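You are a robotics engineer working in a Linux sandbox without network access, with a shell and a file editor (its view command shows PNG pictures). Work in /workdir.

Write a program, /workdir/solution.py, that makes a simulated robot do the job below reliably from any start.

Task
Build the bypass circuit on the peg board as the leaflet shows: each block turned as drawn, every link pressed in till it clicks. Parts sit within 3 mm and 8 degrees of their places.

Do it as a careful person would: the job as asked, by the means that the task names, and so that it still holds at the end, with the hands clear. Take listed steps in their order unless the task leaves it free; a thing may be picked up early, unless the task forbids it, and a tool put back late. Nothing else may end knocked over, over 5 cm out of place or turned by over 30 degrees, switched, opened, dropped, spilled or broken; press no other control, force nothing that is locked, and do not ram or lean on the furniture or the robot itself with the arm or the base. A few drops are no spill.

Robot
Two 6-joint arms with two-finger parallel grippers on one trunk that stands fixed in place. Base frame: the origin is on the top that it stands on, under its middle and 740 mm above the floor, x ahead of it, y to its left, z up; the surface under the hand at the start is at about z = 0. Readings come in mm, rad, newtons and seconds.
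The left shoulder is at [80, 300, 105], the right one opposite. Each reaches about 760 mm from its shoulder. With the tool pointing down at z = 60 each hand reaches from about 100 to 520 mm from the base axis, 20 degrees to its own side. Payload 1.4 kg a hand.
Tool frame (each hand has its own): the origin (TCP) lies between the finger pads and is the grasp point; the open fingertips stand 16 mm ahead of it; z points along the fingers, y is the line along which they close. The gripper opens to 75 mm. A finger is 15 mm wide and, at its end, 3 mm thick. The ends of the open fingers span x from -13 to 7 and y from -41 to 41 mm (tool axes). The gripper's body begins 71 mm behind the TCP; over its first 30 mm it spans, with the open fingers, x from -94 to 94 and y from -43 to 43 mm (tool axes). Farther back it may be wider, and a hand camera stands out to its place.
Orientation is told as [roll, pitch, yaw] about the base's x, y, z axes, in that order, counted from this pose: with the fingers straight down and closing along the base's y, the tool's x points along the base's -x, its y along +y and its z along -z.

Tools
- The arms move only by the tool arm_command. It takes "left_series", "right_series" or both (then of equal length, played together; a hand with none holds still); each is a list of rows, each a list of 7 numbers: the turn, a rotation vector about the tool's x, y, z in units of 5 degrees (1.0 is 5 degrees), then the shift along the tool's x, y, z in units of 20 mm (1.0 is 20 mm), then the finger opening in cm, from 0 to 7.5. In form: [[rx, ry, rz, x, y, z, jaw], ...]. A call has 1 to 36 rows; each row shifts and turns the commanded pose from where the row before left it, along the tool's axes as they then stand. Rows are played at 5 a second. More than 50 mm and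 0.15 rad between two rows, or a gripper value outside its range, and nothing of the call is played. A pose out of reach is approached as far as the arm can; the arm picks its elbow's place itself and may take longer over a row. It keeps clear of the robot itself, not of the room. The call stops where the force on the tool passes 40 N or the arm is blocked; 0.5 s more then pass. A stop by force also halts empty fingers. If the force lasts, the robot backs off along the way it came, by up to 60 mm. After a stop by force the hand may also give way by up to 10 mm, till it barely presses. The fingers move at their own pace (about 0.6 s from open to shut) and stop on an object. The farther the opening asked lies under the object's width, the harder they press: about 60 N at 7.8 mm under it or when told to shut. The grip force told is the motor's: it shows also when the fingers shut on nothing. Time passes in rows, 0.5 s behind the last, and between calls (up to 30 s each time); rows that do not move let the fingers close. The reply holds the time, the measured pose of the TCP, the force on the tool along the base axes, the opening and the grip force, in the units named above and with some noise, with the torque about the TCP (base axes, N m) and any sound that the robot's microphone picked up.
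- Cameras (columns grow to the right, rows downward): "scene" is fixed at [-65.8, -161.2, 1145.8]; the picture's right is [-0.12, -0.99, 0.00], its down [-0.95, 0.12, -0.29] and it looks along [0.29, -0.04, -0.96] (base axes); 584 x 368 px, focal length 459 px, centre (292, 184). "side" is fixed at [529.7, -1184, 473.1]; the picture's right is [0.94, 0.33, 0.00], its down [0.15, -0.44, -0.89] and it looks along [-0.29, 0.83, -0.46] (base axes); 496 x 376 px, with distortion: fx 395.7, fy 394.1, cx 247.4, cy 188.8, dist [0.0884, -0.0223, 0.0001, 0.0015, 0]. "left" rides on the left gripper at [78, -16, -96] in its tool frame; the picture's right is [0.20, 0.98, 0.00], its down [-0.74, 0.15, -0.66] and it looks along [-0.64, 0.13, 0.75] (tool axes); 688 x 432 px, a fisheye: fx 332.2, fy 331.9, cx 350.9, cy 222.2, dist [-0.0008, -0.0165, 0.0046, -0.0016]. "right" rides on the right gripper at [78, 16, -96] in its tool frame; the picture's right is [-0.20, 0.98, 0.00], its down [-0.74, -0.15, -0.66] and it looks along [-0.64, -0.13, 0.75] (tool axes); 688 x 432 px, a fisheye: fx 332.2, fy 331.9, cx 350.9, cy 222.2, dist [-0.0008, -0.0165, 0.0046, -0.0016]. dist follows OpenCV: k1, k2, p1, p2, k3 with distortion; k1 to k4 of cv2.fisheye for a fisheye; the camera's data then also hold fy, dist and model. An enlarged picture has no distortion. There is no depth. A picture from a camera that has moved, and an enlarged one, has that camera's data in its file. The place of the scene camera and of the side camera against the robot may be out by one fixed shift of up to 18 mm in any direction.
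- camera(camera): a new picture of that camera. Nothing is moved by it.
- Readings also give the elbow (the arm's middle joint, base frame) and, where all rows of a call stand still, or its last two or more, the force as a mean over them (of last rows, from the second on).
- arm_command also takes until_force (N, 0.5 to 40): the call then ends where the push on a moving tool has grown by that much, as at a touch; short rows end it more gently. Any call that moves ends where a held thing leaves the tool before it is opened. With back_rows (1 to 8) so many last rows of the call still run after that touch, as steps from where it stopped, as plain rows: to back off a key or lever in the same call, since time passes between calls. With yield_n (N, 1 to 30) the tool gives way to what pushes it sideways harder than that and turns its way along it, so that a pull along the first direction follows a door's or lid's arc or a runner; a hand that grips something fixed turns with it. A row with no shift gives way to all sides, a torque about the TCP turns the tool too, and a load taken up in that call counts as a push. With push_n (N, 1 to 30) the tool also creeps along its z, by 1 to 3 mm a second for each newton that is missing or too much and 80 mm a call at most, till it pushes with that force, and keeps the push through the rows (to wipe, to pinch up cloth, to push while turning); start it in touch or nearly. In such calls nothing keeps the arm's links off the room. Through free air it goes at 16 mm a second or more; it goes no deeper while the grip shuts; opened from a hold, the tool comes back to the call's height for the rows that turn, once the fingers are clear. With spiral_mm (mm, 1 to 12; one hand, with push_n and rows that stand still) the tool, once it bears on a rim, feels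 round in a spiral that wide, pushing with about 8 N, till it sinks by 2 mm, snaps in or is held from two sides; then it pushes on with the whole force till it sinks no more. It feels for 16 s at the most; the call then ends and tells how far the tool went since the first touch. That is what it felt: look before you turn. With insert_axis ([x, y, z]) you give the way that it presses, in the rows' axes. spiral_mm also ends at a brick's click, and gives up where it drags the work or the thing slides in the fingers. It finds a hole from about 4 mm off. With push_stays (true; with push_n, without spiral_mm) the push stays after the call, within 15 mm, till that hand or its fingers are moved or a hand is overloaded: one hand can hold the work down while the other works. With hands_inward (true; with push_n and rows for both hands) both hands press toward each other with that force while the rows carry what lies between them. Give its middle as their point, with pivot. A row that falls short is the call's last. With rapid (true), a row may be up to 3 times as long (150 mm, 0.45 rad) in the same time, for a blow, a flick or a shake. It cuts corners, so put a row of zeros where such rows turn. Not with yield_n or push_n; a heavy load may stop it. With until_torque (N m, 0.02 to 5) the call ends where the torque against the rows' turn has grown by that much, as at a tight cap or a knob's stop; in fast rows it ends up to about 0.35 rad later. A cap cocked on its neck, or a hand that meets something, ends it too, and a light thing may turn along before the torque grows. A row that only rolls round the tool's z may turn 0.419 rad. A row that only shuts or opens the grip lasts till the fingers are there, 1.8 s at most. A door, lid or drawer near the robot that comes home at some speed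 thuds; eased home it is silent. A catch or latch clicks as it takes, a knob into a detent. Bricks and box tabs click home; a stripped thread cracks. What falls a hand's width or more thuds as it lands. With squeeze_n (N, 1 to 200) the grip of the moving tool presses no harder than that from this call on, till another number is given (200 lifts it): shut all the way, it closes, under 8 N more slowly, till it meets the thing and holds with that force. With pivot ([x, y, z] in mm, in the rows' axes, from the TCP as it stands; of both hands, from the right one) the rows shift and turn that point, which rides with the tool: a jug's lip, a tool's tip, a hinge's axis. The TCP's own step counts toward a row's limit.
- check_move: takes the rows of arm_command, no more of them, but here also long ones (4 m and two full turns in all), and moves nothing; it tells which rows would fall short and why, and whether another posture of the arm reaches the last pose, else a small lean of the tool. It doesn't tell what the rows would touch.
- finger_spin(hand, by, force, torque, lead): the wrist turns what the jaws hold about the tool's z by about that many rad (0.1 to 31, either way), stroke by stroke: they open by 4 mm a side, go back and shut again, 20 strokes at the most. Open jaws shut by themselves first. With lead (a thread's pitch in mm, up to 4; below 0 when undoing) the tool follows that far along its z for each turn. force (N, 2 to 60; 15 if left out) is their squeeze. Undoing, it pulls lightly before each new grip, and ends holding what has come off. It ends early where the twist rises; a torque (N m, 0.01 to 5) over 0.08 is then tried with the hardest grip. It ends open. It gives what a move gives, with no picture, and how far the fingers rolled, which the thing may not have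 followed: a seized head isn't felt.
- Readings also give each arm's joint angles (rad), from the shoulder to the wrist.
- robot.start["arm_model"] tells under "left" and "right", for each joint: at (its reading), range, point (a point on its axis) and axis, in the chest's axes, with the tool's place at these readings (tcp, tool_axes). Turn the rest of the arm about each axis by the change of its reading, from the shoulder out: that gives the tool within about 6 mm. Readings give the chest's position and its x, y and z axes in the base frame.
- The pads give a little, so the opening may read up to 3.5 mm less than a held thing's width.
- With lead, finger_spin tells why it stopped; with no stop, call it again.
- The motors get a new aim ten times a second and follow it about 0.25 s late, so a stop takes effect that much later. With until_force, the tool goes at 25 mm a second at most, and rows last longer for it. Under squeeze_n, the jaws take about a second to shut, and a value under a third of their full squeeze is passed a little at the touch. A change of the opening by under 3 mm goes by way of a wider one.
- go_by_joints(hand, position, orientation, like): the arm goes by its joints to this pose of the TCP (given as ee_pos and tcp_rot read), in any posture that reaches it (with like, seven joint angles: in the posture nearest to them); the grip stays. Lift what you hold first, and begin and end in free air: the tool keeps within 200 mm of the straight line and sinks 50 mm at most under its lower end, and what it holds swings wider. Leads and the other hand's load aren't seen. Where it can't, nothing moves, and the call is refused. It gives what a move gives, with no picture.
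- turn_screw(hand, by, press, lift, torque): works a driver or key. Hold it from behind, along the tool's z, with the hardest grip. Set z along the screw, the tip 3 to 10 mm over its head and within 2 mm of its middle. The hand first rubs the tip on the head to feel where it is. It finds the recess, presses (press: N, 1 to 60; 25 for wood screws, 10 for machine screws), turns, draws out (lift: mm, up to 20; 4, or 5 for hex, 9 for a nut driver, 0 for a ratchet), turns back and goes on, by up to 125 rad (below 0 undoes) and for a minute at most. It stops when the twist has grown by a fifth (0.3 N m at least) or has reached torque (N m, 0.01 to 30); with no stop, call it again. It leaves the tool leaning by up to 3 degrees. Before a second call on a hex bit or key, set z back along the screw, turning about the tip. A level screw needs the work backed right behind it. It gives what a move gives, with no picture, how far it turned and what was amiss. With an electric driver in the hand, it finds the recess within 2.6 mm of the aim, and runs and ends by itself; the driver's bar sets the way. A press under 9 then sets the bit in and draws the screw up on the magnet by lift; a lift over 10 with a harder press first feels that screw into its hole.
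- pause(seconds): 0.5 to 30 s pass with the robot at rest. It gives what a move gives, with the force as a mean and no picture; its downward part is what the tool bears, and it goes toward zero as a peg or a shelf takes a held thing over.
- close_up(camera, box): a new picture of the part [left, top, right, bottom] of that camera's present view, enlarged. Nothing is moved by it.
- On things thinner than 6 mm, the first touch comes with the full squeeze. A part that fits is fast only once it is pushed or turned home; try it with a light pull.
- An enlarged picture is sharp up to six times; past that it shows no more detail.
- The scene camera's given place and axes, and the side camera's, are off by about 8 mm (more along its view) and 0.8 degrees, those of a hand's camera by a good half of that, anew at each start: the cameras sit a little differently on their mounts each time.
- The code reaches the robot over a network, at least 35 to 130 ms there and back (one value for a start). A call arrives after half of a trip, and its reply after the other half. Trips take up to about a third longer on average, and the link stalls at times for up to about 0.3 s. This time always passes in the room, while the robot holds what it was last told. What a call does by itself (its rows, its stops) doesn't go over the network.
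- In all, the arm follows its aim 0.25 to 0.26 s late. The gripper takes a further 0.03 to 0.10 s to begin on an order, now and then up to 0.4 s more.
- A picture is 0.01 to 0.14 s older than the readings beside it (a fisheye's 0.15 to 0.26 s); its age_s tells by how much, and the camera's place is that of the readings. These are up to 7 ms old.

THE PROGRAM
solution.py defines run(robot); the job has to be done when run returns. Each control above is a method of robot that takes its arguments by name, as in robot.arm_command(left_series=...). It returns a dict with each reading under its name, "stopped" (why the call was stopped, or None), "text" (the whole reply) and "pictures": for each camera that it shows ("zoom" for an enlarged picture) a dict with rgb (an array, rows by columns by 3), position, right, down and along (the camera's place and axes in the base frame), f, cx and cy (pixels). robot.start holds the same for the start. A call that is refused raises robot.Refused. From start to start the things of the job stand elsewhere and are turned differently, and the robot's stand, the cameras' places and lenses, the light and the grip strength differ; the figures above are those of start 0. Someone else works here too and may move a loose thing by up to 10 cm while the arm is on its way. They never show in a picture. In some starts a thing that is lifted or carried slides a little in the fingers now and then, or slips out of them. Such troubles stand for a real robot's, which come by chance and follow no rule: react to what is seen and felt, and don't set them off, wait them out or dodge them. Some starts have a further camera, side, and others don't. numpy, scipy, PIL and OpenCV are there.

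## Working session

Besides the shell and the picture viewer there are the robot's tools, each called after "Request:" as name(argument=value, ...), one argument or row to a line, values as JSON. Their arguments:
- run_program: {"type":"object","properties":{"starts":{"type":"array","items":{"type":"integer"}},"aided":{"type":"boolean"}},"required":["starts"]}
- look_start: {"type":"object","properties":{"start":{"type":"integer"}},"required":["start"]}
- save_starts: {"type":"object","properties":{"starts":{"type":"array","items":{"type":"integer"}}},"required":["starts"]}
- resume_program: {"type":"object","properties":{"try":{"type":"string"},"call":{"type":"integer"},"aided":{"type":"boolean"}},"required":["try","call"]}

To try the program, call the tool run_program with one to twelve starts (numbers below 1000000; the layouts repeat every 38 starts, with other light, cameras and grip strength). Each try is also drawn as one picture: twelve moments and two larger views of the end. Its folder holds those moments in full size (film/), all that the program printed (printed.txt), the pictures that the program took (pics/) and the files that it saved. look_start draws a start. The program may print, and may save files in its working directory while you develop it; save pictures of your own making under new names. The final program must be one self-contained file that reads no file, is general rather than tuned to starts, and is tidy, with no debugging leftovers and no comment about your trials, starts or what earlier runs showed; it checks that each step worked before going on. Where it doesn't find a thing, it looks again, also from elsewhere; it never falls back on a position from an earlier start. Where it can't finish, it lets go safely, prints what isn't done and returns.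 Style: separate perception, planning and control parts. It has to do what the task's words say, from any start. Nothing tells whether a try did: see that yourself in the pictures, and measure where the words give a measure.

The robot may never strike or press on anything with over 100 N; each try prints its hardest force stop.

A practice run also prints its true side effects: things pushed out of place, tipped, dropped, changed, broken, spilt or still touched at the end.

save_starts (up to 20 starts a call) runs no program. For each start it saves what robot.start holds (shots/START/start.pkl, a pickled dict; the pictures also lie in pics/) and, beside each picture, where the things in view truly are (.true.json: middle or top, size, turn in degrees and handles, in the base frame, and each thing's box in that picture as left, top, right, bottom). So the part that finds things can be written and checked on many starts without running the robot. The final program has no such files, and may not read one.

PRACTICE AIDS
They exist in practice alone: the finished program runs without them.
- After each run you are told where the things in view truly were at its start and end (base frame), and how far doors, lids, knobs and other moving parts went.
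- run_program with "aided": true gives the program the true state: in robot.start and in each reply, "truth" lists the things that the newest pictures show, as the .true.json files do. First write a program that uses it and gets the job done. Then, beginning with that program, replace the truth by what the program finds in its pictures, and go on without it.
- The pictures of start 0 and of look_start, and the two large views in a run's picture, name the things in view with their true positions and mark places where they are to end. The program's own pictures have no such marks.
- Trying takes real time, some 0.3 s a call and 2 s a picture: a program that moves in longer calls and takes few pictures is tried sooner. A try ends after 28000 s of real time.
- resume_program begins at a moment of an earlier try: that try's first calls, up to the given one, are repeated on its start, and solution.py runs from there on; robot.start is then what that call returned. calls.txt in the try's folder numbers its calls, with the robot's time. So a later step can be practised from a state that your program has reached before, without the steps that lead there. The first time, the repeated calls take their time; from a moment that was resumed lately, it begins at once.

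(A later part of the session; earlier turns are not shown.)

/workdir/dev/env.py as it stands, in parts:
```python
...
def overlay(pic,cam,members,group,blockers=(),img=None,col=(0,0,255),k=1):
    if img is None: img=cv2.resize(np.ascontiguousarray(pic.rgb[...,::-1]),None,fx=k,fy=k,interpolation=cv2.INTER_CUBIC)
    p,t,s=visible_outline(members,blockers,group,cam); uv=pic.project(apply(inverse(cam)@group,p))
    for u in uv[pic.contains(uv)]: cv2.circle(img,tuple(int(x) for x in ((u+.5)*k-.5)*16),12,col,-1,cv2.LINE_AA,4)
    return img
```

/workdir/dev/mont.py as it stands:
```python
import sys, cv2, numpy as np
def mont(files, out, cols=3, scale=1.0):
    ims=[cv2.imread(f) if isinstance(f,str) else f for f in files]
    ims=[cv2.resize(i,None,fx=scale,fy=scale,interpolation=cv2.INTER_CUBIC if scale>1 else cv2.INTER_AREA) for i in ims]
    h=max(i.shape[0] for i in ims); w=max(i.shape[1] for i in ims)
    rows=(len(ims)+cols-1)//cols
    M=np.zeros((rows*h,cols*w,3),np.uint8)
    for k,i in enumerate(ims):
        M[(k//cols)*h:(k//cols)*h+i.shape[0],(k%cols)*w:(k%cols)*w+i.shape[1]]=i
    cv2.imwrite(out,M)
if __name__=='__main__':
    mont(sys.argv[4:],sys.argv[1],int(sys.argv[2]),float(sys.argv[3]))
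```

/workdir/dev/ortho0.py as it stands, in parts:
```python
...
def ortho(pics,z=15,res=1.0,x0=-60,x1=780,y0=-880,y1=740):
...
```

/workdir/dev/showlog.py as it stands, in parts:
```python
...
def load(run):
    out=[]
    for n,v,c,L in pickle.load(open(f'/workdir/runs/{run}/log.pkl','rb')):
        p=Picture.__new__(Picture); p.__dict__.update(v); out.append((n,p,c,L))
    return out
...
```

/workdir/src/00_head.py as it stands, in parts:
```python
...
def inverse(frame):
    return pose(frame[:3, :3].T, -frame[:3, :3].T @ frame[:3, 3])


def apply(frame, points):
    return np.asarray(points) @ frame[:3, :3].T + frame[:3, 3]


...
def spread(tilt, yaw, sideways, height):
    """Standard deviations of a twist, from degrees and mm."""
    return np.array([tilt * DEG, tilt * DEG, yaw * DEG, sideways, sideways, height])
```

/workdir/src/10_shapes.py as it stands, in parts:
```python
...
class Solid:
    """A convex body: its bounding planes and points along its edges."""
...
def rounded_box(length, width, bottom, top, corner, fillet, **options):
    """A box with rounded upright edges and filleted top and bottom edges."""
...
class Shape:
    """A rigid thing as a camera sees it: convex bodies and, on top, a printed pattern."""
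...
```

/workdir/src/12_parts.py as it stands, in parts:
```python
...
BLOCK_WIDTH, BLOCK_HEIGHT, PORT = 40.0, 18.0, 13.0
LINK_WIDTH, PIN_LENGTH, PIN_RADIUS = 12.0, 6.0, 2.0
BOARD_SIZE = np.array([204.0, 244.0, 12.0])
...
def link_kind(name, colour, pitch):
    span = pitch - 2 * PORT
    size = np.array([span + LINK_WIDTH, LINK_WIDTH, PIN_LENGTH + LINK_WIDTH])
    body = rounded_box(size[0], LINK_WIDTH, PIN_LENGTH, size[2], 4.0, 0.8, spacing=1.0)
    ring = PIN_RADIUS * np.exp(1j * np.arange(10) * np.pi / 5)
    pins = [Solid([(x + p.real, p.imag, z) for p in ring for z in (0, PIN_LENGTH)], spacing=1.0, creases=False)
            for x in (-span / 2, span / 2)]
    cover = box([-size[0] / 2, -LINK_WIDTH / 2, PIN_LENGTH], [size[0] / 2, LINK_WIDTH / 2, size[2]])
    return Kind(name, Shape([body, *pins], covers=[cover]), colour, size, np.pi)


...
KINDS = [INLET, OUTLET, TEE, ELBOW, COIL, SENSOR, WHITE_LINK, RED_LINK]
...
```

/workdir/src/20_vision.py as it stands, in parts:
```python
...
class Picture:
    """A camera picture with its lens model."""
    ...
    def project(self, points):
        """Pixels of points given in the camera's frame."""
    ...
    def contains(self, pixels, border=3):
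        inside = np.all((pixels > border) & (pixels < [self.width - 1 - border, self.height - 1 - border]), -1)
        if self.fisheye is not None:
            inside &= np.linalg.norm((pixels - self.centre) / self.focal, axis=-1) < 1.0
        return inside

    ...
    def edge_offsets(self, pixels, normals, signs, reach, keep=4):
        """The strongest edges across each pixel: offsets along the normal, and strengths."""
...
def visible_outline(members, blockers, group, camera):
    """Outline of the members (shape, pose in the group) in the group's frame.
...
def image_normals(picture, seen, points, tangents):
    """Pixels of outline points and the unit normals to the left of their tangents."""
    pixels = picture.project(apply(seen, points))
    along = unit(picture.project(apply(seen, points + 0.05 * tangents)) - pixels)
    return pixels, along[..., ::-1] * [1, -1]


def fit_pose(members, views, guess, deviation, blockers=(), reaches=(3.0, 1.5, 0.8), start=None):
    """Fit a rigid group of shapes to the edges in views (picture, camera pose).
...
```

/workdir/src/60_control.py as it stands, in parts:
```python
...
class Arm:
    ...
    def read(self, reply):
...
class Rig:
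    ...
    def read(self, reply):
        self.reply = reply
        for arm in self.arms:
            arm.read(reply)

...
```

```bash
cd /workdir; cat src/40_room.py src/45_grasps.py src/60_control.py
```

```text
# ======================================================================
# Planning: room for the arms, and paths
# ======================================================================

@dataclass
class Body:
    """A solid at a pose, with the distance that others keep from it."""
    solid: Solid
    pose: np.ndarray
    margin: float


def coarse_box(low, high):
    return box(low, high, spacing=18.0)


ARM_PIECES = [  # the index of the joint frame that carries the piece, and the piece
    (0, coarse_box((-42, -45, -105), (62, 45, 45))),
    (1, coarse_box((-42, -48, -40), (42, 48, 306))),
    (2, coarse_box((-42, -45, -42), (80, 45, 92))),
    (2, coarse_box((60, -38, 26), (278, 38, 94))),
    (3, coarse_box((-45, -42, -108), (52, 42, 34))),
    (5, coarse_box((-34, -34, -70), (34, 34, 34))),
    (6, coarse_box((-96, -44, -101), (9, 44, -62))),
]
CAMERA_PIECES = {side: box((64, -16 * side - 14, -114), (96, -16 * side + 14, -84), spacing=10.0) for side in (-1, 1)}
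CAMERA_STALK = coarse_box((0, -24, -125), (80, 24, -98))
FINGER_BODIES = {side: [Solid(piece.corners, spacing=3.0 + 5 * index) for index, piece in enumerate(pieces)]
                 + [box((-95, min(side, 26 * side), -71), (7, max(side, 26 * side), -42), spacing=10.0)]
                 for side, pieces in FINGER_PIECES.items()}
MAST = [Body(coarse_box((-58, -58, 0), (58, 58, 75)), np.eye(4), 3.0),
        Body(coarse_box((-24, -24, 0), (24, 24, 1200)), np.eye(4), 6.0)]
ARM_PLATES = [Body(coarse_box((-38, -102, 0), (38, 102, 4)), shift(60, 300 * side, 0), 0.0) for side in (-1, 1)]


def hand_bodies(side, tool, opening):
    bodies = [Body(piece, tool @ shift(0, finger * opening / 2, 0), margin)
              for finger, pieces in FINGER_BODIES.items() for piece, margin in zip(pieces, (0.0, 1.0, 3.0))]
    return bodies + [Body(CAMERA_PIECES[side], tool, 3.0), Body(CAMERA_STALK, tool, 3.0)]


def arm_bodies(side, joints, opening):
    """All of an arm, from its foot to its fingers."""
    frames = joint_frames(side, joints)
    return [Body(piece, frames[index], 4.0) for index, piece in ARM_PIECES] + hand_bodies(side, frames[-1], opening)


class Room:
    """What stands in an arm's way."""

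    def __init__(self, bodies):
        self.bodies = bodies
        self.centres = np.array([apply(body.pose, body.solid.centre) for body in bodies])
        self.reaches = np.array([body.solid.radius + body.margin for body in bodies])
        self.planes = [body.solid.planes @ inverse(body.pose) - [0, 0, 0, body.margin] for body in bodies]

    def clearance(self, movers, enough=10.0, table=True):
        """The least gap between the movers and the room, margins taken off, or `enough`."""
        least = enough
        for mover in movers:
            centre, reach = apply(mover.pose, mover.solid.centre), mover.solid.radius + mover.margin
            if table and centre[2] - reach < least:
                least = min(least, apply(mover.pose, mover.solid.corners)[:, 2].min() - mover.margin)
            near = np.flatnonzero(np.linalg.norm(self.centres - centre, axis=1) - self.reaches - reach < least)
            points = None
            for planes in (self.planes[index] for index in near):
                if (planes[:, :3] @ centre + planes[:, 3]).max() - reach < least:
                    points = apply(mover.pose, mover.solid.hull_points) if points is None else points
                    least = min(least, (points @ planes[:, :3].T + planes[:, 3]).max(1).min() - mover.margin)
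        return least


@dataclass
class Posture:
    """What decides an arm's outline, apart from its joint angles."""
    side: int
    offsets: np.ndarray
    opening: float
    load: tuple = None        # the kind and the pose in the tool's frame of a held part

    def joints_for(self, tool, spare=0.03):
        """Joint angles that put the tool there and keep off the joints' ends, or None."""
        joints = solve_joints(self.side, tool)
        return joints if joints is not None and self.allows(joints, spare) else None

    def allows(self, joints, spare):
        low, high = joint_limits(self.side)
        if np.any(joints - self.offsets < low + spare) or np.any(joints - self.offsets > high - spare):
            return False
        wrist = joint_frames(self.side, joints)[4][:3, 3] - arm_base(self.side)
        return wrist[:2] @ [np.cos(joints[0]), np.sin(joints[0])] > 75

    def clearance(self, room, joints, enough=10.0, with_load=True):
        bodies = arm_bodies(self.side, joints, self.opening)
        foot, upper_arm, hand = bodies[0], bodies[1], bodies[4:]
        if with_load and self.load:
            kind, held = self.load
            hand.append(Body(kind.bounds, forward(self.side, joints) @ held, 0.0))
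        gap = room.clearance(bodies[2:4] + hand, enough)
        return gap if gap < 0 else Room([foot, upper_arm]).clearance(hand, gap, table=False)


def joint_path(side, start, end, step=25.0):
    """Joint angles on the straight way between two postures, close enough for checks and rows."""
    levers = np.array([550, 550, 450, 300, 260, 220])
    count = int(np.linalg.norm((end - start) * levers) / step) + 1
    return list(start + np.outer(np.arange(1, count + 1) / count, end - start))


def line_path(posture, start, end, step=15.0, spare=0.01):
    """Joint angles that take the tool straight from one pose to another, or None."""
    swing, way = turn_vector(start[:3, :3].T @ end[:3, :3]), end[:3, 3] - start[:3, 3]
    count = int(max(np.linalg.norm(way), 200 * np.linalg.norm(swing)) / step) + 1
    path = [posture.joints_for(pose(start[:3, :3] @ turn(swing * share), start[:3, 3] + way * share), spare)
            for share in np.arange(1, count + 1) / count]
    return None if any(joints is None for joints in path) else path


def find_path(posture, room, start, end, wanted=12.0):
    """A free way between two postures, through at most two others, or None."""
    side = posture.side
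    ends = [posture.clearance(room, joints, wanted) for joints in (start, end)]

    def leg(a, b):
        path = joint_path(side, a, b)
        for joints in path[::4] + path:
            from_ends = [np.abs(joints - other).max() for other in (start, end)]
            need = min(wanted, *(gap - 1.5 + 40 * far for gap, far in zip(ends, from_ends)))
            if not posture.allows(joints, -0.03) or posture.clearance(room, joints, wanted) < need:
                return None
        return path

    def drawn_in(joints, share):
        return joints + share * np.array([0, -0.3 - joints[1], 1.8 - joints[2], 1.3 - joints[3], -joints[4], 0])

    random = np.random.default_rng(0)
    detours = [[]] + [[drawn_in((start + end) / 2, share)] for share in (0.2, 0.5)]
    detours += [[drawn_in(start, share), drawn_in(end, share)] for share in (0.2, 0.5, 1.0)]
    detours += [[drawn_in(joints, random.random()) + random.normal(0, [0.2, 0.2, 0.3, 0.3, 0.2, 0.5])
                 for joints in (start, end)] for _ in range(80)]
    for stops in detours:
        path = []
        for a, b in zip([start] + stops, stops + [end]):
            part = leg(a, b)
            if part is None:
                break
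            path += part
        else:
            return path
    return None


# ======================================================================
# Planning: grasps and handovers
# ======================================================================

@dataclass(eq=False)
class Grasp:
    pose: np.ndarray          # of the tool, in the part's frame
    axis: int                 # the part's axis along which the fingers close
    width: float
    cost: float


def grasps(kind, part_pose):
    """The ways to pinch a part from above, the best first."""
    down = -part_pose[2, :3]
    widths = kind.size - [0, 0, kind.is_link * PIN_LENGTH]
    found = []
    for axis, sign in itertools.product(range(3), (1, -1)):
        if abs(down[axis]) > np.sin(28 * DEG):
            continue
        closing = sign * np.eye(3)[axis]
        ahead = unit(down - down[axis] * np.eye(3)[axis])
        across = np.cross(closing, ahead)
        half_depth, half_length = np.abs([ahead, across]) @ widths / 2
        slides = (0, -3, 3) if half_length < 10 else (0,) if kind.is_link and axis == 2 else (0, -8, 8)
        for lean, overlap, slide in itertools.product((0, -14, 14, -28, 26, -40), (1.0, 0.6), slides):
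            axes = np.stack([across, closing, ahead], 1) @ rot_y(lean * DEG)
            lowest = max(ahead @ axes @ [x, 0, FINGERTIP] for x in (-7, 6))
            pad = across @ axes @ [-2, 0, 10]
            depth = overlap * min(2 * half_depth - 2.8, 13.0) - half_depth
            position = kind.centre + (depth - lowest) * ahead + (slide - pad) * across
            found.append(Grasp(pose(axes, position), axis, widths[axis],
                               (lean / 20) ** 2 + 5 * (1 - overlap) + 1.5 * bool(slide)))
    return sorted(found, key=lambda grasp: grasp.cost)


MEETING_TURNS = Rotation.random(1500, random_state=0).as_matrix()
MEETING_GAP, MEETING_RUN = 9.0, 45.0


def hands_fit(giver, given, taker, taken):
    """The room that two hands leave each other on one part, in the handover and on their ways out."""
    least = 10.0
    for give, take, back, forth in ((0, 1, 0, 0), (0, 1, 0, 12), (1, 0, 0, 0), (1, 0, 12, 0)):
        a = hand_bodies(giver, given.pose @ shift(0, 0, -back), given.width + 2 * MEETING_GAP * give)
        b = hand_bodies(taker, taken.pose @ shift(0, 0, -forth), taken.width + 2 * MEETING_GAP * take)
        least = min(Room(a).clearance(b, least, table=False), Room(b).clearance(a, least, table=False))
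    return least


def find_meeting(giver, given, taker, taken, room):
    """A pose in the air at which one arm can take a part from the other, or None."""
    options = []
    for position, rotation in itertools.product(((260, 0, 140), (330, 0, 140), (280, 0, 200)), MEETING_TURNS):
        place = pose(rotation, position)
        tools = place @ given.pose, place @ taken.pose
        if max(tool[2, 2] for tool in tools) > 0.2 or (tools[0][1, 2] - tools[1][1, 2]) * giver.side > 0:
            continue
        joints = [posture.joints_for(tool @ shift(0, 0, -back), 0.12)
                  for posture, tool in zip((giver, taker), tools) for back in (0, MEETING_RUN)]
        if all(angles is not None for angles in joints):
            options.append((position[2] / 100 + np.abs(np.array(joints)[:, 3:]).max(), place, joints))
    for _, place, joints in sorted(options, key=lambda option: option[0])[:40]:
        giving, taking = arm_bodies(giver.side, joints[0], 75), arm_bodies(taker.side, joints[2], 75)
        apart = min(Room(a).clearance(b[:6], 25, table=False) for a, b in ((giving, taking), (taking, giving)))
        if apart >= 25 and all(posture.clearance(room, angles, 15) >= 15
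                               for posture, angles in zip((giver, giver, taker, taker), joints)):
            return place
    return None


# ======================================================================
# Control: the arms and their cameras
# ======================================================================

class Arm:
    """One arm: where it truly is, and the calls that move it."""

    def __init__(self, rig, name):
        self.rig, self.name, self.side = rig, name, SIDES[name]
        self.jaw = 75.0
        self.load = None
        self.play = np.zeros(6)
        self.motor_joints = None

    def read(self, reply):
        told = pose(Rotation.from_euler("xyz", reply[self.name + "_tcp_rot"]).as_matrix() @ DOWN,
                    reply[self.name + "_ee_pos"])
        joints = solve_joints(self.side, told)
        if joints is None:
            angles = np.array(reply[self.name + "_joint angles"])[[0, 1, 3, 4, 5, 6]] - [0, 0, 0, 0, np.pi / 2, 0]
            joints = angles * [-self.side, 1, 1, 1, self.side, self.side]
        if self.motor_joints is not None:
            self.play = np.clip(self.play - (joints - self.motor_joints), -BACKLASH, BACKLASH)
        self.motor_joints = joints
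        self.opening = reply[self.name + "_grip_width"]
        self.force = np.array(reply[self.name + "_ft_force"])

    @property
    def link_joints(self):
        return self.motor_joints + self.play

    @property
    def joints(self):
        return self.link_joints + self.rig.calibration.offsets(self.side)

    @property
    def tool(self):
        return forward(self.side, self.joints)

    @property
    def camera(self):
        return self.rig.calibration.camera(self.side, self.link_joints)

    @property
    def posture(self):
        return Posture(self.side, self.rig.calibration.offsets(self.side), self.opening, self.load)

    def send(self, rows, **options):
        """Play rows; the reason if they were stopped, else None."""
        for first in range(0, len(rows), 36):
            reply = self.rig.call("arm_command", **{self.name + "_series": rows[first:first + 36]}, **options)
            if reply["stopped"]:
                return reply["stopped"]
        return None

    def follow(self, path, **options):
        """Go through a list of joint angles, one row for each."""
        lead = self.motor_joints - self.joints
        poses = [forward(self.side, joints + lead) for joints in [self.joints, *path]]
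        steps = [pose_twist(inverse(a) @ b) / ([5 * DEG] * 3 + [20] * 3) for a, b in zip(poses, poses[1:])]
        return self.send([[*map(float, step), self.jaw / 10] for step in steps], **options)

    def line(self, target, step=15.0, **options):
        path = line_path(self.posture, self.tool, target, step, spare=-0.04)
        return "out of reach" if path is None else self.follow(path, **options)

    def set_jaw(self, opening, **options):
        self.jaw = float(np.clip(opening, 0, 75))
        return self.send([[0, 0, 0, 0, 0, 0, self.jaw / 10]] * 2, **options)

    def picture(self):
        return Picture(self.rig.robot.camera(camera=self.name)["pictures"][self.name])


class Rig:
    """The robot as a whole."""

    def __init__(self, robot):
        self.robot = robot
        self.calibration = Calibration()
        self.arms = [Arm(self, name) for name in SIDES]
        self.read(robot.start)

    def read(self, reply):
        self.reply = reply
        for arm in self.arms:
            arm.read(reply)

    def call(self, name, **arguments):
        self.read(getattr(self.robot, name)(**arguments))
        return self.reply
```

```bash
cd /workdir; cat dev/env.py dev/showlog.py dev/expbase.py dev/exp2.py dev/build.py
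```

```text
import sys,pickle,glob,json,time; sys.path.insert(0,'/workdir/dev')
import build; build.load(globals())
from mont import mont
np.set_printoptions(precision=2,suppress=True,linewidth=170)
def overlay(pic,cam,members,group,blockers=(),img=None,col=(0,0,255),k=1):
    if img is None: img=cv2.resize(np.ascontiguousarray(pic.rgb[...,::-1]),None,fx=k,fy=k,interpolation=cv2.INTER_CUBIC)
    p,t,s=visible_outline(members,blockers,group,cam); uv=pic.project(apply(inverse(cam)@group,p))
    for u in uv[pic.contains(uv)]: cv2.circle(img,tuple(int(x) for x in ((u+.5)*k-.5)*16),12,col,-1,cv2.LINE_AA,4)
    return img
from env import *
def load(run):
    out=[]
    for n,v,c,L in pickle.load(open(f'/workdir/runs/{run}/log.pkl','rb')):
        p=Picture.__new__(Picture); p.__dict__.update(v); out.append((n,p,c,L))
    return out
def draw(p,c,L,k=2,crop=None,dots=True):
    im=cv2.resize(p.rgb[...,::-1].copy(),None,fx=k,fy=k,interpolation=cv2.INTER_CUBIC); U=[]
    for pts,T in L:
        uv=p.project(apply(inverse(c)@T,pts)); uv=uv[p.contains(uv)]; U.append(uv)
        if dots:
            for u in uv: cv2.circle(im,tuple(int(x) for x in ((u+.5)*k-.5)*16),12,(0,0,255),-1,cv2.LINE_AA,4)
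    if crop:
        m=np.clip(np.vstack(U).mean(0),crop,[p.width-crop,p.height-crop])*k; im=im[int(m[1]-crop*k):int(m[1]+crop*k),int(m[0]-crop*k):int(m[0]+crop*k)]
    return im
import pickle
np.set_printoptions(precision=2,suppress=True,linewidth=170)
OUT=open('out.txt','w'); LOG=[]
def P(*a): print(*a,file=OUT,flush=True)
def goq(A,q): return A.follow(joint_path(A.side,A.joints,np.array(q,float),30))
def go(A,T): return goq(A,solve_joints(A.side,T))
def down(x,y,z,yaw): return pose(rot_z(yaw)@DOWN,(x,y,z))
def up(T,z): return shift(0,0,z)@T
def cov(f): return np.linalg.inv(f.information+np.diag(1/spread(30,30,100,100)**2))
def fingers(A,pic):
    M=A.rig.calibration.mount(A.side); f=fit_pose([(finger_silhouette(A.opening),inverse(M))],[(pic,M)],M,spread(.35,.35,3.5,3.5),reaches=(8,5,3,1.5,.8,.6))
    J=twist_adjoint(M); A.rig.calibration.see_fingers(A.side,inverse(M)@f.pose@inverse(M),J@cov(f)@J.T)
def twist_adjoint(T):
    R=T[:3,:3]; return np.block([[R,np.zeros((3,3))],[np.cross(T[:3,3],R.T).T,R]])
def board_members(placed): return [(PLATE,np.eye(4))]+[(PEG,shift(s.x,s.y,12)) for s in SLOTS[:10] if s not in placed]+[(s.kind.shape,s.pose) for s in placed]
def see_board(A,pic,placed,first=False):
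    C=A.rig.calibration; cam=A.camera; B=C.board(); M=board_members(placed); bl=gripper_blockers(A.tool,A.opening,1.5)
    if A.load: bl.append((A.load[0].bounds,A.tool@A.load[1],1.5))
    if first:
        G=[(s,inverse(cam)@B@f) for s,f in M]
        c=search_poses(G,(pic,cam),cam,twist_grid((9*DEG,1.5*DEG),(9*DEG,1.5*DEG),(7.5*DEG,2.5*DEG),0,0,(16,8)),8,bl,best=5)
        f=max([fit_pose(G,[(pic,cam)],cam,spread(6,6,20,20),bl,reaches=(8,5,3,1.5,1),start=s) for s in c],key=lambda f:f.support); B=f.pose@inverse(cam)@B
    f=fit_pose(M,[(pic,cam)],B,spread(.7,.7,2,2),bl,reaches=(3,2,1,.8))
    ok=C.see_board(A.side,A.link_joints,inverse(cam)@f.pose,cov(f)); P('board',ok,round(f.support,2),f.count,pose_twist(inverse(B)@f.pose)*[57,57,57,1,1,1],C.state[:3])
    LOG.append(('board',pic,cam,M,f.pose,bl)); return A.camera@inverse(cam)@f.pose
def shot(A): A.rig.call('pause',seconds=.5); return A.picture()
def stairs(A,T,hs):
    for h in hs:
        A.line(up(T,h),5); e=A.tool[:3,3]-T[:3,3]; P('  stair',h,e,turn_vector(T[:3,:3].T@A.tool[:3,:3])/DEG)
def zoom(A,p,half=55):
    pic=A.picture(); u=pic.project(apply(inverse(A.camera),p)); z=Picture(A.rig.robot.close_up(camera=A.name,box=[float(x) for x in (u[0]-half,max(0,u[1]-half),u[0]+half,u[1]+half)])['pictures']['zoom']); return z
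def find(A,kind,guesses):
    pic=shot(A); cam=A.camera; bl=gripper_blockers(A.tool,A.opening); fs=[]; M=[(kind.shape,np.eye(4))]
    for g in guesses:
        F=flat_pose(g[0,3],g[1,3],0); MM=[(kind.shape,inverse(F)@g)]
        for s in search_poses(MM,(pic,cam),F,twist_grid(0,0,(15*DEG,5*DEG),(15,1.5),(15,1.5),0),3,bl,best=2): fs.append(fit_pose(M,[(pic,cam)],s@inverse(F)@g,spread(3,3,3,3),bl))
    f=max(fs,key=lambda f:f.support); P('found',[round(x.support,2) for x in fs],f.pose[:3,3],f.pose[2,:3]); LOG.append(('part',pic,cam,M,f.pose,bl))
    LOG.append(('zoom',zoom(A,apply(f.pose,kind.centre)),cam,M,f.pose,[])); return f.pose
def run(robot):
    rig=Rig(robot); L,R=rig.arms; rig.calibration.state[:2]=358,148; K=WHITE_LINK; room=Room(MAST+ARM_PLATES+[Body(box((480,-200,0),(700,400,300)),np.eye(4),0)])
    try:
        for A in rig.arms:
            fingers(A,Picture(robot.start['pictures'][A.name])); goq(A,[A.joints[0],-.2,1.8,1.45,0,0])
        goq(R,[-.5,-.2,1.8,1.45,0,0])
        for k,(x,y,z,a) in enumerate([(340,165,150,-.4),(320,165,110,.5),(320,165,110,-1.3)]):
            go(L,down(x,y,z,a)); see_board(L,shot(L),[],k==0)
        goq(L,[.5,-.2,1.8,1.45,0,0])
        for k,(x,y,z,a) in enumerate([(290,50,140,1.1),(310,50,110,1.3)]):
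            go(R,down(x,y,z,a)@pose(rot_y(-.25))); see_board(R,shot(R),[],k==0)
        for x,y,guess in [(305,-4,[flat_pose(305,-4,-15*DEG,18)@pose(rot_x(np.pi))]),(300,-224,[flat_pose(300,-224,a*DEG,6)@pose(rot_x(np.pi/2))@shift(0,0,-12) for a in (-43,137)])]:
            az=np.arctan2(y+300,x-60); go(R,down(x,y,90,az)); go(R,down(x+30*np.cos(az),y+30*np.sin(az),60,az)); T=find(R,K,guess)
            go(R,down(x,y,50,az+.9)); T=find(R,K,[T])
            t=time.time(); opts=[]
            for g in grasps(K,T):
                if g.axis!=(0 if y>-100 else 2) or g.cost>.1 or R.posture.joints_for(T@g.pose) is None: continue
                for g2 in grasps(K,np.eye(4)):
                    if g2.cost>2.1 or g2.axis==g.axis or (g2.axis==0)==(g.axis==0): continue
                    c=hands_fit(R.side,g,L.side,g2)
                    if c>1.5: opts.append((g2.cost-c,g,g2))
            P('opts',[round(o[0],1) for o in opts],time.time()-t)
            for _,g,g2 in sorted(opts,key=lambda o:o[0]):
                place=find_meeting(R.posture,g,L.posture,g2,room)
                if place is not None: break
            P('meeting',time.time()-t,place[:3,3],(place@g.pose)[:3,2],(place@g2.pose)[:3,2])
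            R.jaw=g.width+12; go(R,up(T@g.pose,40)); stairs(R,T@g.pose,(12,4,1,0)); R.set_jaw(0); P('held',R.opening); H=inverse(R.tool)@T; R.line(up(R.tool,70))
            P(go(R,place@inverse(H))); L.jaw=g2.width+18; X=R.tool@H; P(go(L,X@g2.pose@shift(0,0,-110))); P(L.line(X@g2.pose@shift(0,0,-45)))
            pic=shot(L); bl=gripper_blockers(L.tool,L.opening)+gripper_blockers(R.tool,R.opening,0)[1:]; M=[(K.shape,np.eye(4))]
            fs=[fit_pose(M,[(pic,L.camera)],X,spread(2,2,6,6),bl,start=s) for s in search_poses(M,(pic,L.camera),X,twist_grid(0,0,0,(12,2),(12,2),(12,3)),3,bl)]
            f=max(fs,key=lambda f:f.support); P('meet',f.support,f.count,pose_twist(inverse(X)@f.pose)); LOG.append(('meet',pic,L.camera,M,f.pose,bl)); X=f.pose
            for d in (20,8,3,0): P(L.line(X@g2.pose@shift(0,0,-d),5,until_force=10),(inverse(X@g2.pose)@L.tool)[:3,3],L.force,R.force)
            LOG.append(('at',shot(L),L.camera,M,X,[])); L.set_jaw(0); P('took',L.opening,L.force,R.force); R.set_jaw(g.width+18); P(R.line(R.tool@shift(0,0,-45)),L.opening)
            H=inverse(g2.pose); LOG.append(('has',shot(L),L.camera,M,L.tool@H,[])); goq(R,[-.5,-.2,1.8,1.45,0,0]); R.set_jaw(75)
            S=max([flat_pose(200,30 if y>-100 else 100,a) for a in np.arange(0,6.2,.3)],key=lambda S:-9 if solve_joints(1,S@g2.pose) is None else -abs(solve_joints(1,S@g2.pose)[5]))
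            go(L,up(S@g2.pose,50)); stairs(L,S@g2.pose,(12,5,3)); P(L.line(up(L.tool,-8),1,until_force=3),L.tool[2,3]-(S@g2.pose)[2,3],L.force); L.set_jaw(g2.width+12); L.line(up(L.tool,50)); L.set_jaw(75)
            find(L,K,[S]); goq(L,[.5,-.2,1.8,1.45,0,0])
    finally:
        pickle.dump([(n,vars(p),c,[(visible_outline(m,b,T,c)[0],T)]) for n,p,c,m,T,b in LOG],open('log.pkl','wb'))
import time
import glob,sys
def source(): return ''.join(open(f).read() for f in sorted(glob.glob('/workdir/src/*.py')))
def load(g):
    for f in sorted(glob.glob('/workdir/src/*.py')): exec(compile(open(f).read(),f,'exec'),g)
if __name__=='__main__':
    s=source().rstrip()+'\n'
    for f in sys.argv[1:]: s+='\n\n'+open(f).read()
    open('/workdir/solution.py','w').write(s); print(len(s.splitlines()),'lines')
```

```bash
cd /workdir; cat dev/ortho0.py; ls runs; ls runs/005_start0 runs/014_start3; cat shots/3/pics/*scene.true.json | head -c 1500
```

```text
import pickle,numpy as np,cv2,sys
def ortho(pics,z=15,res=1.0,x0=-60,x1=780,y0=-880,y1=740):
    X,Y=np.meshgrid(np.arange(x1,x0,-res),np.arange(y1,y0,-res),indexing='ij')
    out=np.zeros(X.shape+(3,),np.uint8)
    for c in pics:
        P=np.stack([X,Y,0*X+z],-1)-c['position']; d=P@c['along']
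        u=(c['f']*(P@c['right'])/d+c['cx']-.5).astype('f4'); v=(c['f']*(P@c['down'])/d+c['cy']-.5).astype('f4')
        H,W=c['rgb'].shape[:2]; m=(u>0)&(u<W-1)&(v>0)&(v<H-1)
        out[m]=cv2.remap(c['rgb'],u,v,cv2.INTER_LINEAR)[m]
    return out
if __name__=='__main__':
    ims=[ortho(pickle.load(open(f+'/tiles.pkl','rb')))[...,::-1] for f in sys.argv[1:]]
    cv2.imwrite('/workdir/dev/m1.png',np.vstack(ims))
002_start7
003_start0
004_start0
005_start0
005_start3
005_start8
006_start1
006_start10
006_start11
006_start12
006_start13
006_start14
006_start2
006_start4
006_start5
006_start6
006_start7
006_start9
007_start15
007_start16
007_start17
007_start18
007_start19
008_start0
008_start7
009_start0
010_start7
011_start7
012_start7
013_start3
014_start3
runs/005_start0:
calls.txt
film
film.png
pics
printed.txt
solution.py
tiles.pkl

runs/014_start3:
calls.txt
film
film.png
log.pkl
out.txt
pics
printed.txt
solution.py
{"time_s": 0.0, "things": [{"name": "inlet block", "centre": [408.0, 538.0, 9.0], "size": [40.0, 40.0, 18.0], "yaw": -158.0, "tilt": 0, "foot_top_z": [0.0, 18.0], "box": [151, 224, 173, 245]}, {"name": "outlet block", "centre": [436.0, 438.0, 9.0], "size": [40.0, 40.0, 18.0], "yaw": 149.0, "tilt": 0, "foot_top_z": [0.0, 18.0], "box": [178, 194, 195, 212]}, {"name": "tee block", "centre": [295.0, 341.0, 9.0], "size": [40.0, 40.0, 18.0], "yaw": 25.0, "tilt": 0, "foot_top_z": [0.0, 18.0], "box": [236, 208, 255, 228]}, {"name": "tee block", "centre": [595.0, 405.0, 9.0], "size": [40.0, 40.0, 18.0], "yaw": -67.0, "tilt": 0, "foot_top_z": [0.0, 18.0], "box": [153, 146, 173, 165]}, {"name": "coil block", "centre": [221.0, 192.0, 9.0], "size": [40.0, 40.0, 18.0], "yaw": -2.0, "tilt": 0, "foot_top_z": [0.0, 18.0], "box": [301, 193, 315, 213]}, {"name": "sensor block",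 "centre": [199.0, 290.0, 9.0], "size": [40.0, 40.0, 18.0], "yaw": 75.0, "tilt": 0, "foot_top_z": [0.0, 18.0], "box": [274, 231, 283, 243]}, {"name": "elbow block", "centre": [448.0, 372.0, 9.0], "size": [40.0, 40.0, 18.0], "yaw": -177.0, "tilt": 0, "foot_top_z": [0.0, 18.0], "box": [193, 175, 214, 195]}, {"name": "elbow block", "centre": [225.0, 409.0, 9.0], "size": [40.0, 40.0, 18.0], "yaw": -30.0, "tilt": 0, "foot_top_z": [0.0, 18.0], "box": [234, 245, 252, 264]}, {"name": "elbow block", "centre": [265.0, 488.0, 9.0], "size": [40.0, 40.0, 18.0], "yaw": -115.0, "tilt": 0, "foot_top_z": [0.0, 18.0], "box": [199, 253, 219
```

View /workdir/start0/pics/000_scene.png

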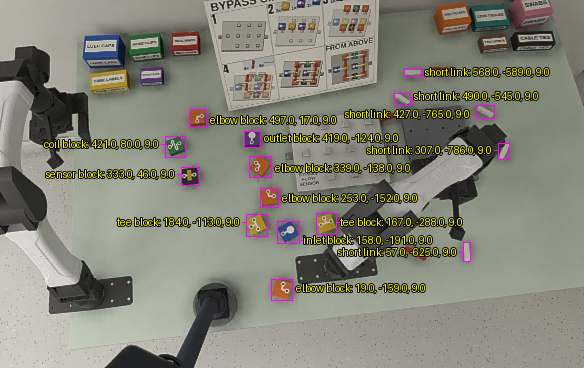

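```bash
cd /workdir; python3 dev/ortho0.py runs/005_start3; python3 - <<'E'
import pickle
t=pickle.load(open('/workdir/runs/005_start3/tiles.pkl','rb'))
print(len(t))
for c in t[:3]: print({k:(v if k!='rgb' else v.shape) for k,v in c.items()})
E
cat runs/007_start15/solution.py; cat runs/007_start15/calls.txt | head -40
```

```text
12
{'position': array([  39.3,  411. , 1017.7]), 'right': array([-0.6508, -0.7593,  0.    ]), 'down': array([-0.7203,  0.6174, -0.3161]), 'along': array([ 0.24  , -0.2057, -0.9487]), 'f': 368.8, 'cx': 292.0, 'cy': 184.0, 'age_s': 0.069, 'rgb': (368, 584, 3)}
{'position': array([  39.3,  411. , 1017.7]), 'right': array([-0.6508, -0.7593,  0.    ]), 'down': array([-0.7203,  0.6174, -0.3161]), 'along': array([ 0.24  , -0.2057, -0.9487]), 'f': 1138.3, 'cx': 694.5, 'cy': 567.1, 'age_s': 0.073, 'rgb': (368, 584, 3)}
{'position': array([  39.3,  411. , 1017.7]), 'right': array([-0.6508, -0.7593,  0.    ]), 'down': array([-0.7203,  0.6174, -0.3161]), 'along': array([ 0.24  , -0.2057, -0.9487]), 'f': 1138.3, 'cx': 694.5, 'cy': 311.5, 'age_s': 0.077, 'rgb': (368, 584, 3)}
import sys; sys.path.insert(0,'/workdir/dev')
from lib0 import *
def run(robot):
    sh={'r':robot.start}; R=Arm(robot,'right',sh); L=Arm(robot,'left',sh)
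    for A in (R,L):
        s=SIDE[A.h]; q=q_std(A.r,A.h)
        A.joint(None,[q[0],-0.35,2.0,1.45,0,0])
        A.joint(None,[s*2.3,0.1,1.6,1.44,0,0])
    c=robot.camera(camera='scene')['pictures']['scene']; pics=[c]
    X,Y=np.meshgrid(np.arange(-20,720,20),np.arange(-860,720,20)); P=np.stack([X.ravel(),Y.ravel(),0*X.ravel()],1)-c['position']
    d=P@c['along']; u=c['f']*(P@c['right'])/d+c['cx']; v=c['f']*(P@c['down'])/d+c['cy']
    z=np.median(d)/c['f']/1.0; H,W=c['rgb'].shape[:2]
    ok=(u>0)&(u<W)&(v>0)&(v<H); u,v=u[ok],v[ok]
    w,h=W/z,H/z
    nx=int(np.ceil((u.max()-u.min())/(w*.95))); ny=int(np.ceil((v.max()-v.min())/(h*.95)))
    for a in np.linspace(u.min(),u.max()-w,nx):
        for b in np.linspace(v.min(),v.max()-h,ny):
            if ((u>a)&(u<a+w)&(v>b)&(v<b+h)).sum()>5:
                pics.append(robot.close_up(camera='scene',box=[float(a),float(b),float(a+w),float(b+h)])['pictures']['zoom'])
    pickle.dump(pics,open('tiles.pkl','wb'))
1 1.8 s arm_command
2 6.0 s arm_command
3 7.8 s arm_command
4 12.0 s arm_command
5 12.1 s camera
6 12.2 s close_up
7 12.3 s close_up
8 12.4 s close_up
9 12.4 s close_up
10 12.6 s close_up
11 12.6 s close_up
12 12.7 s close_up
13 12.8 s close_up
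14 12.9 s close_up
```

View /workdir/dev/m1.png

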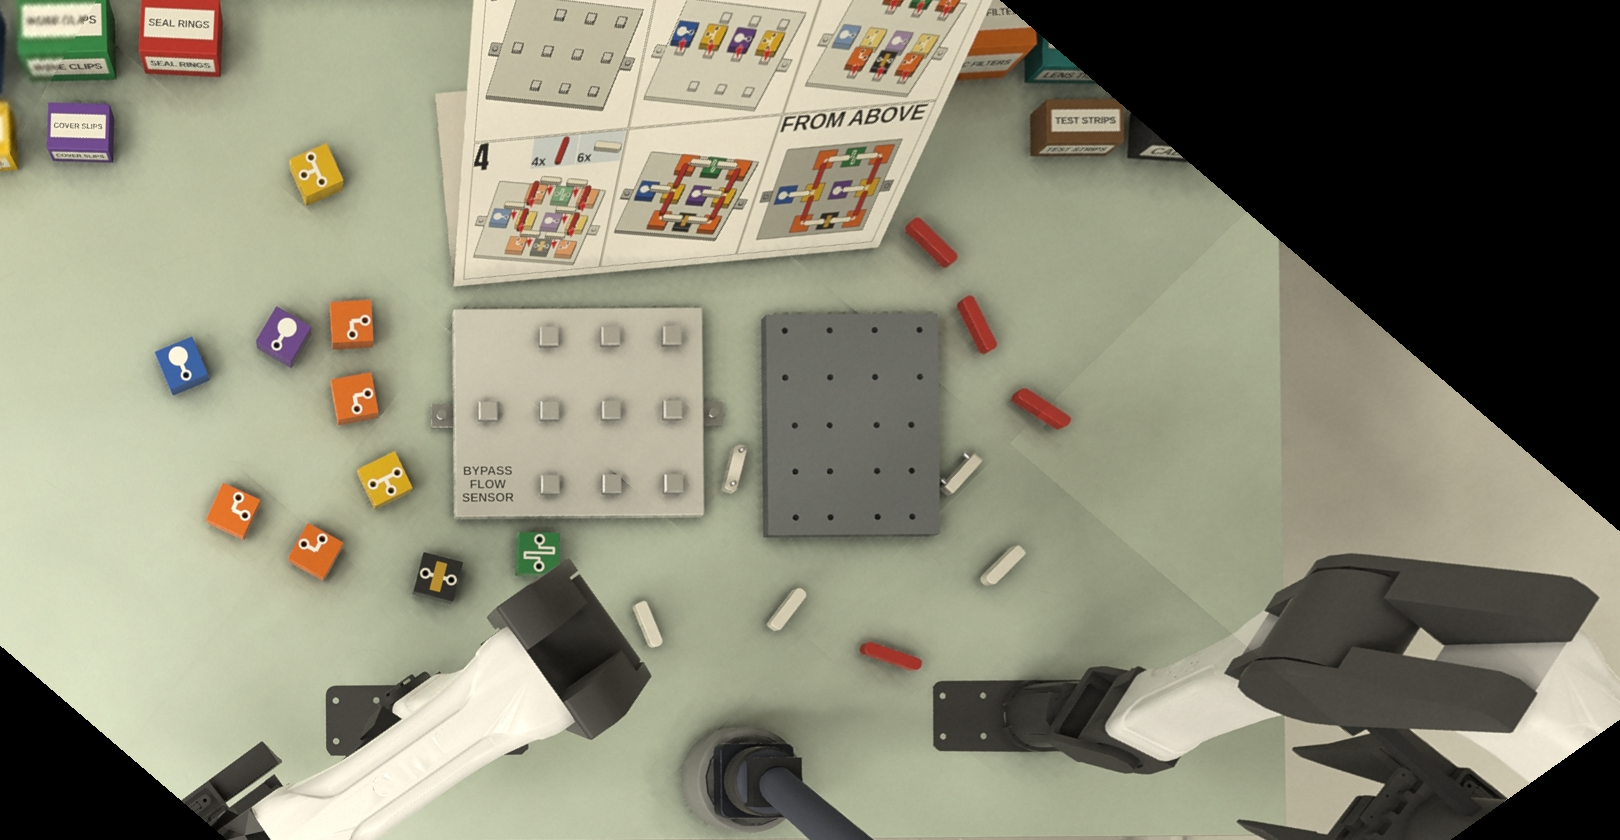

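```bash
cd /workdir; cat > dev/linkm.py <<'E'
from showlog import *
L=load('014_start3')
def mk(pl=7,h=11,cr=3,fil=.8,pr=2.3,tip=1.0,cone=1.5,w=12,ln=46):
    span=34
    body=rounded_box(ln,w,pl,pl+h,cr,fil,spacing=1.0)
    ring=np.exp(1j*np.arange(10)*np.pi/5)
    pins=[Solid([(x+r*p.real,r*p.imag,z) for p in ring for r,z in ((tip,0),(pr,cone),(pr,pl))],spacing=1.0,creases=False) for x in (-span/2,span/2)]
    return Shape([body,*pins])
def resid(sh,pic,cam,T):
    f=fit_pose([(sh,np.eye(4))],[(pic,cam)],T,spread(4,4,4,4),reaches=(2,1,.6,.4))
    p,t,s=visible_outline([(sh,np.eye(4))],[],f.pose,cam); seen=inverse(cam)@f.pose
    px,n=image_normals(pic,seen,p,t); ins=pic.contains(px); o,st=pic.edge_offsets(px[ins],n[ins],s[ins],8)
    sc=pic.focal[0]/np.linalg.norm(seen[:3,3])
    e=np.where(st>1.5,np.abs(o),99).min(1)/sc
    return np.exp(-.5*(e/.25)**2).mean(),f.pose
if __name__=='__main__':
    idx=[i for i,l in enumerate(L) if l[0]=='zoom']; print(idx)
    idx=[8,13,15,17,22]
    P=dict(pl=7,h=11,cr=3,fil=.8,pr=2.3,tip=1.,cone=1.5,w=12)
    Ts={i:L[i][3][0][1] for i in idx}
    def score(P):
        sh=mk(**P); return [resid(sh,L[i][1],L[i][2],Ts[i]) for i in idx]
    for it in range(2):
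        for k,vals in dict(h=(10,10.5,11,11.5,12),pl=(6,6.5,7,7.5,8),cr=(2,2.5,3,3.5,4,5),fil=(.3,.6,.9,1.2,1.6),pr=(1.8,2.1,2.4,2.7),tip=(.6,1,1.4),cone=(1,1.5,2,3),w=(11,11.5,12,12.5)).items():
            s=[np.mean([x[0] for x in score({**P,k:v})]) for v in vals]; P[k]=vals[int(np.argmax(s))]; print(k,np.round(s,3),P[k])
        for i,x in zip(idx,score(P)): Ts[i]=x[1]
    sh=mk(**P); ims=[]
    for i in idx:
        _,pic,cam,_=L[i]; im=overlay(pic,cam,[(sh,np.eye(4))],Ts[i]); u=pic.project(apply(inverse(cam)@Ts[i],[0,0,9.])).astype(int); u=np.clip(u,230,688-230)
        ims.append(im[u[1]-230:u[1]+230,u[0]-230:u[0]+230])
    ims.append(ims[0]*0); cv2.imwrite('/workdir/dev/m1.png',np.vstack([np.hstack(ims[:3]),np.hstack(ims[3:])]))
E
cd dev; time python3 linkm.py
```

```text
[6, 8, 13, 15, 17, 22]
h [0.82 0.79 0.81 0.83 0.82] 11.5
pl [0.84 0.84 0.83 0.82 0.81] 6.5
cr [0.81 0.83 0.84 0.85 0.85 0.85] 3.5
fil [0.83 0.84 0.86 0.87 0.86] 1.2
pr [0.87 0.86 0.86 0.86] 1.8
tip [0.86 0.87 0.87] 1
cone [0.87 0.87 0.87 0.87] 1.5
w [0.85 0.86 0.87 0.86] 12
h [0.82 0.86 0.85 0.88 0.85] 11.5
pl [0.87 0.88 0.86 0.84 0.83] 6.5
cr [0.82 0.86 0.87 0.88 0.88 0.88] 5
fil [0.85 0.86 0.87 0.88 0.88] 1.2
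pr [0.88 0.88 0.86 0.86] 1.8
tip [0.87 0.88 0.87] 1
cone [0.87 0.88 0.87 0.87] 1.5
w [0.84 0.87 0.88 0.85] 12
real	0m4.753s
user	0m4.717s
sys	0m0.193s
```

View /workdir/dev/m1.png

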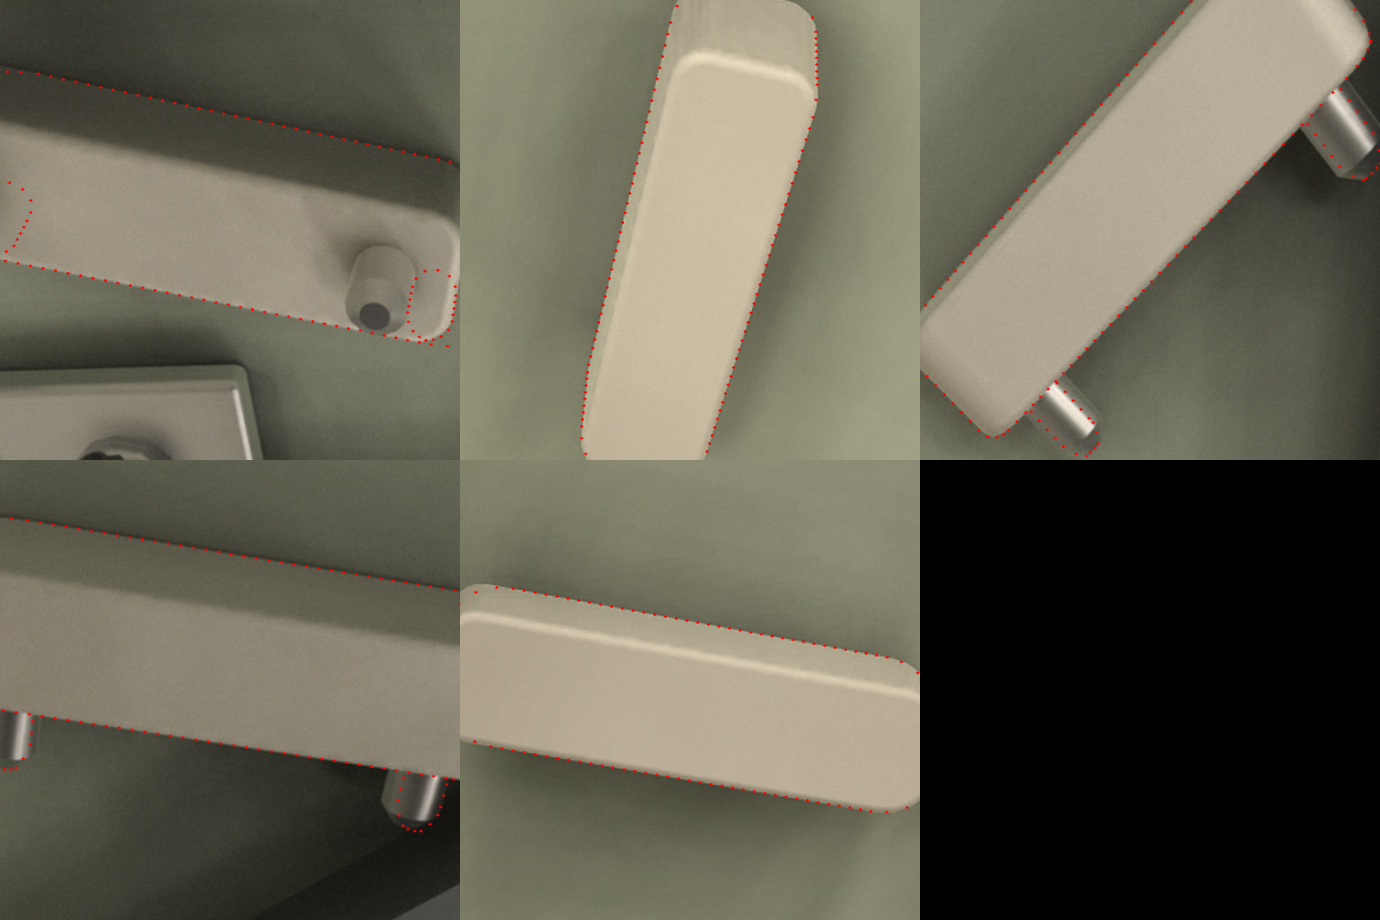

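```bash
cd /workdir; python3 - <<'E'
import re
p='/workdir/src/12_parts.py'; s=open(p).read()
s=s.replace("LINK_WIDTH, PIN_LENGTH, PIN_RADIUS = 12.0, 6.0, 2.0","LINK_WIDTH, LINK_HEIGHT, PIN_LENGTH, PIN_RADIUS = 12.0, 18.0, 7.0, 2.5")
s=s.replace("""    size = np.array([span + LINK_WIDTH, LINK_WIDTH, PIN_LENGTH + LINK_WIDTH])
    body = rounded_box(size[0], LINK_WIDTH, PIN_LENGTH, size[2], 4.0, 0.8, spacing=1.0)
    ring = PIN_RADIUS * np.exp(1j * np.arange(10) * np.pi / 5)
    pins = [Solid([(x + p.real, p.imag, z) for p in ring for z in (0, PIN_LENGTH)], spacing=1.0, creases=False)
            for x in (-span / 2, span / 2)]
""","""    size = np.array([span + LINK_WIDTH, LINK_WIDTH, LINK_HEIGHT])
    body = rounded_box(size[0], LINK_WIDTH, PIN_LENGTH, LINK_HEIGHT, 3.5, 1.1, spacing=1.0)
    pin = [(radius * np.cos(angle), radius * np.sin(angle), z) for angle in np.arange(10) * np.pi / 5
           for radius, z in ((1.1, 0), (PIN_RADIUS, 1.6), (PIN_RADIUS, PIN_LENGTH))]
    pins = [Solid(np.add(pin, (x, 0, 0)), spacing=1.0, creases=False) for x in (-span / 2, span / 2)]
""")
open(p,'w').write(s)
E
cat > dev/data.py <<'E'
from env import *
def tiles(n):
    t=pickle.load(open(glob.glob(f'/workdir/runs/00[567]_start{n}/tiles.pkl')[0],'rb')); return [Picture(c) for c in t]
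def truth(n):
    seen={}
    for f in glob.glob(f'/workdir/shots/{n}/pics/*.true.json'):
        for t in json.load(open(f))['things']: seen[(t['name'],tuple(t['centre']))]=t
    return list(seen.values())
def start(n): return pickle.load(open(f'/workdir/shots/{n}/start.pkl','rb'))
NAME={k.name:k for k in KINDS}
E
cat > dev/t.py <<'E'
from data import *
for n in range(20):
    T=truth(n); p=tiles(n)[0]
    print(n,len(T),p.told[:3,3],round(p.focal[0]),'side' in start(n)['pictures'],[(t['centre'],t['tilt'],t['foot_top_z']) for t in T if t['tilt']>1 or t['foot_top_z'][0]>1])
E
cd dev; python3 t.py
```

```text
0 16 [ -65.8 -161.2 1145.8] 459 True []
1 16 [-125.8  380.1 1394.8] 506 True []
2 16 [ -95.7 -281.6 1501.2] 506 True [([311.0, -392.0, 11.0], 8, [-1.0, 23.0])]
3 16 [  39.3  411.  1017.7] 369 True [([305.0, -4.0, 9.0], 180, [0.0, 18.0]), ([300.0, -224.0, 6.0], 90, [0.0, 12.0])]
4 16 [  25.9    2.5 1163.5] 320 True []
5 16 [ 543.1 -111.5 1123.1] 416 True [([238.0, 31.0, 6.0], 90, [0.0, 12.0])]
6 16 [ 106.9 -377.5 1120.3] 319 True [([285.0, -621.0, 11.0], 8, [-1.0, 24.0])]
7 16 [-155.8 -219.5 1448.4] 506 True []
8 16 [ 445.7 -379.5 1124.5] 387 True [([358.0, -394.0, 11.0], 7, [-1.0, 23.0]), ([293.0, -624.0, 6.0], 90, [0.0, 12.0]), ([271.0, -391.0, 11.0], 8, [-1.0, 24.0])]
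9 16 [ 511.3 -294.9 1489.1] 506 True []
10 16 [ -16.8   80.3 1097.3] 482 True []
11 16 [ 276.1  -60.4 1144.1] 280 True [([308.0, -397.0, 6.0], 90, [0.0, 12.0])]
12 16 [ 345.  -128.9 1502.5] 447 True []
13 16 [  92.8 -145.  1118.3] 430 True []
14 16 [-156.9 -373.2 1405.5] 506 True []
15 16 [ -47.2  109.7 1421.8] 506 True [([469.0, -214.0, 6.0], 90, [0.0, 12.0])]
16 16 [ -62.3 -356.5 1094.6] 440 True [([238.0, -338.0, 11.0], 8, [-1.0, 23.0])]
17 16 [   4.9  288.  1072.6] 383 True [([233.0, -3.0, 6.0], 90, [0.0, 12.0]), ([487.0, -74.0, 9.0], 180, [0.0, 18.0])]
18 16 [-191.3  -10.  1429.7] 506 True []
19 16 [ -87.3 -233.9 1084.2] 486 True [([227.0, -388.0, 14.0], 0, [5.0, 23.0])]
```

```bash
cd /workdir; python3 - <<'E'
import sys; sys.path.insert(0,'dev')
from ortho0 import *
import glob
ims=[cv2.resize(ortho(pickle.load(open(glob.glob(f'runs/00[567]_start{n}/tiles.pkl')[0],'rb')),z=0,x1=900)[...,::-1],None,fx=.5,fy=.5,interpolation=cv2.INTER_AREA) for n in (5,9,8,10,16,19)]
cv2.imwrite('dev/m1.png',np.vstack([np.hstack(ims[i:i+2]) for i in (0,2,4)]))
E
```

```text
(no output)
```

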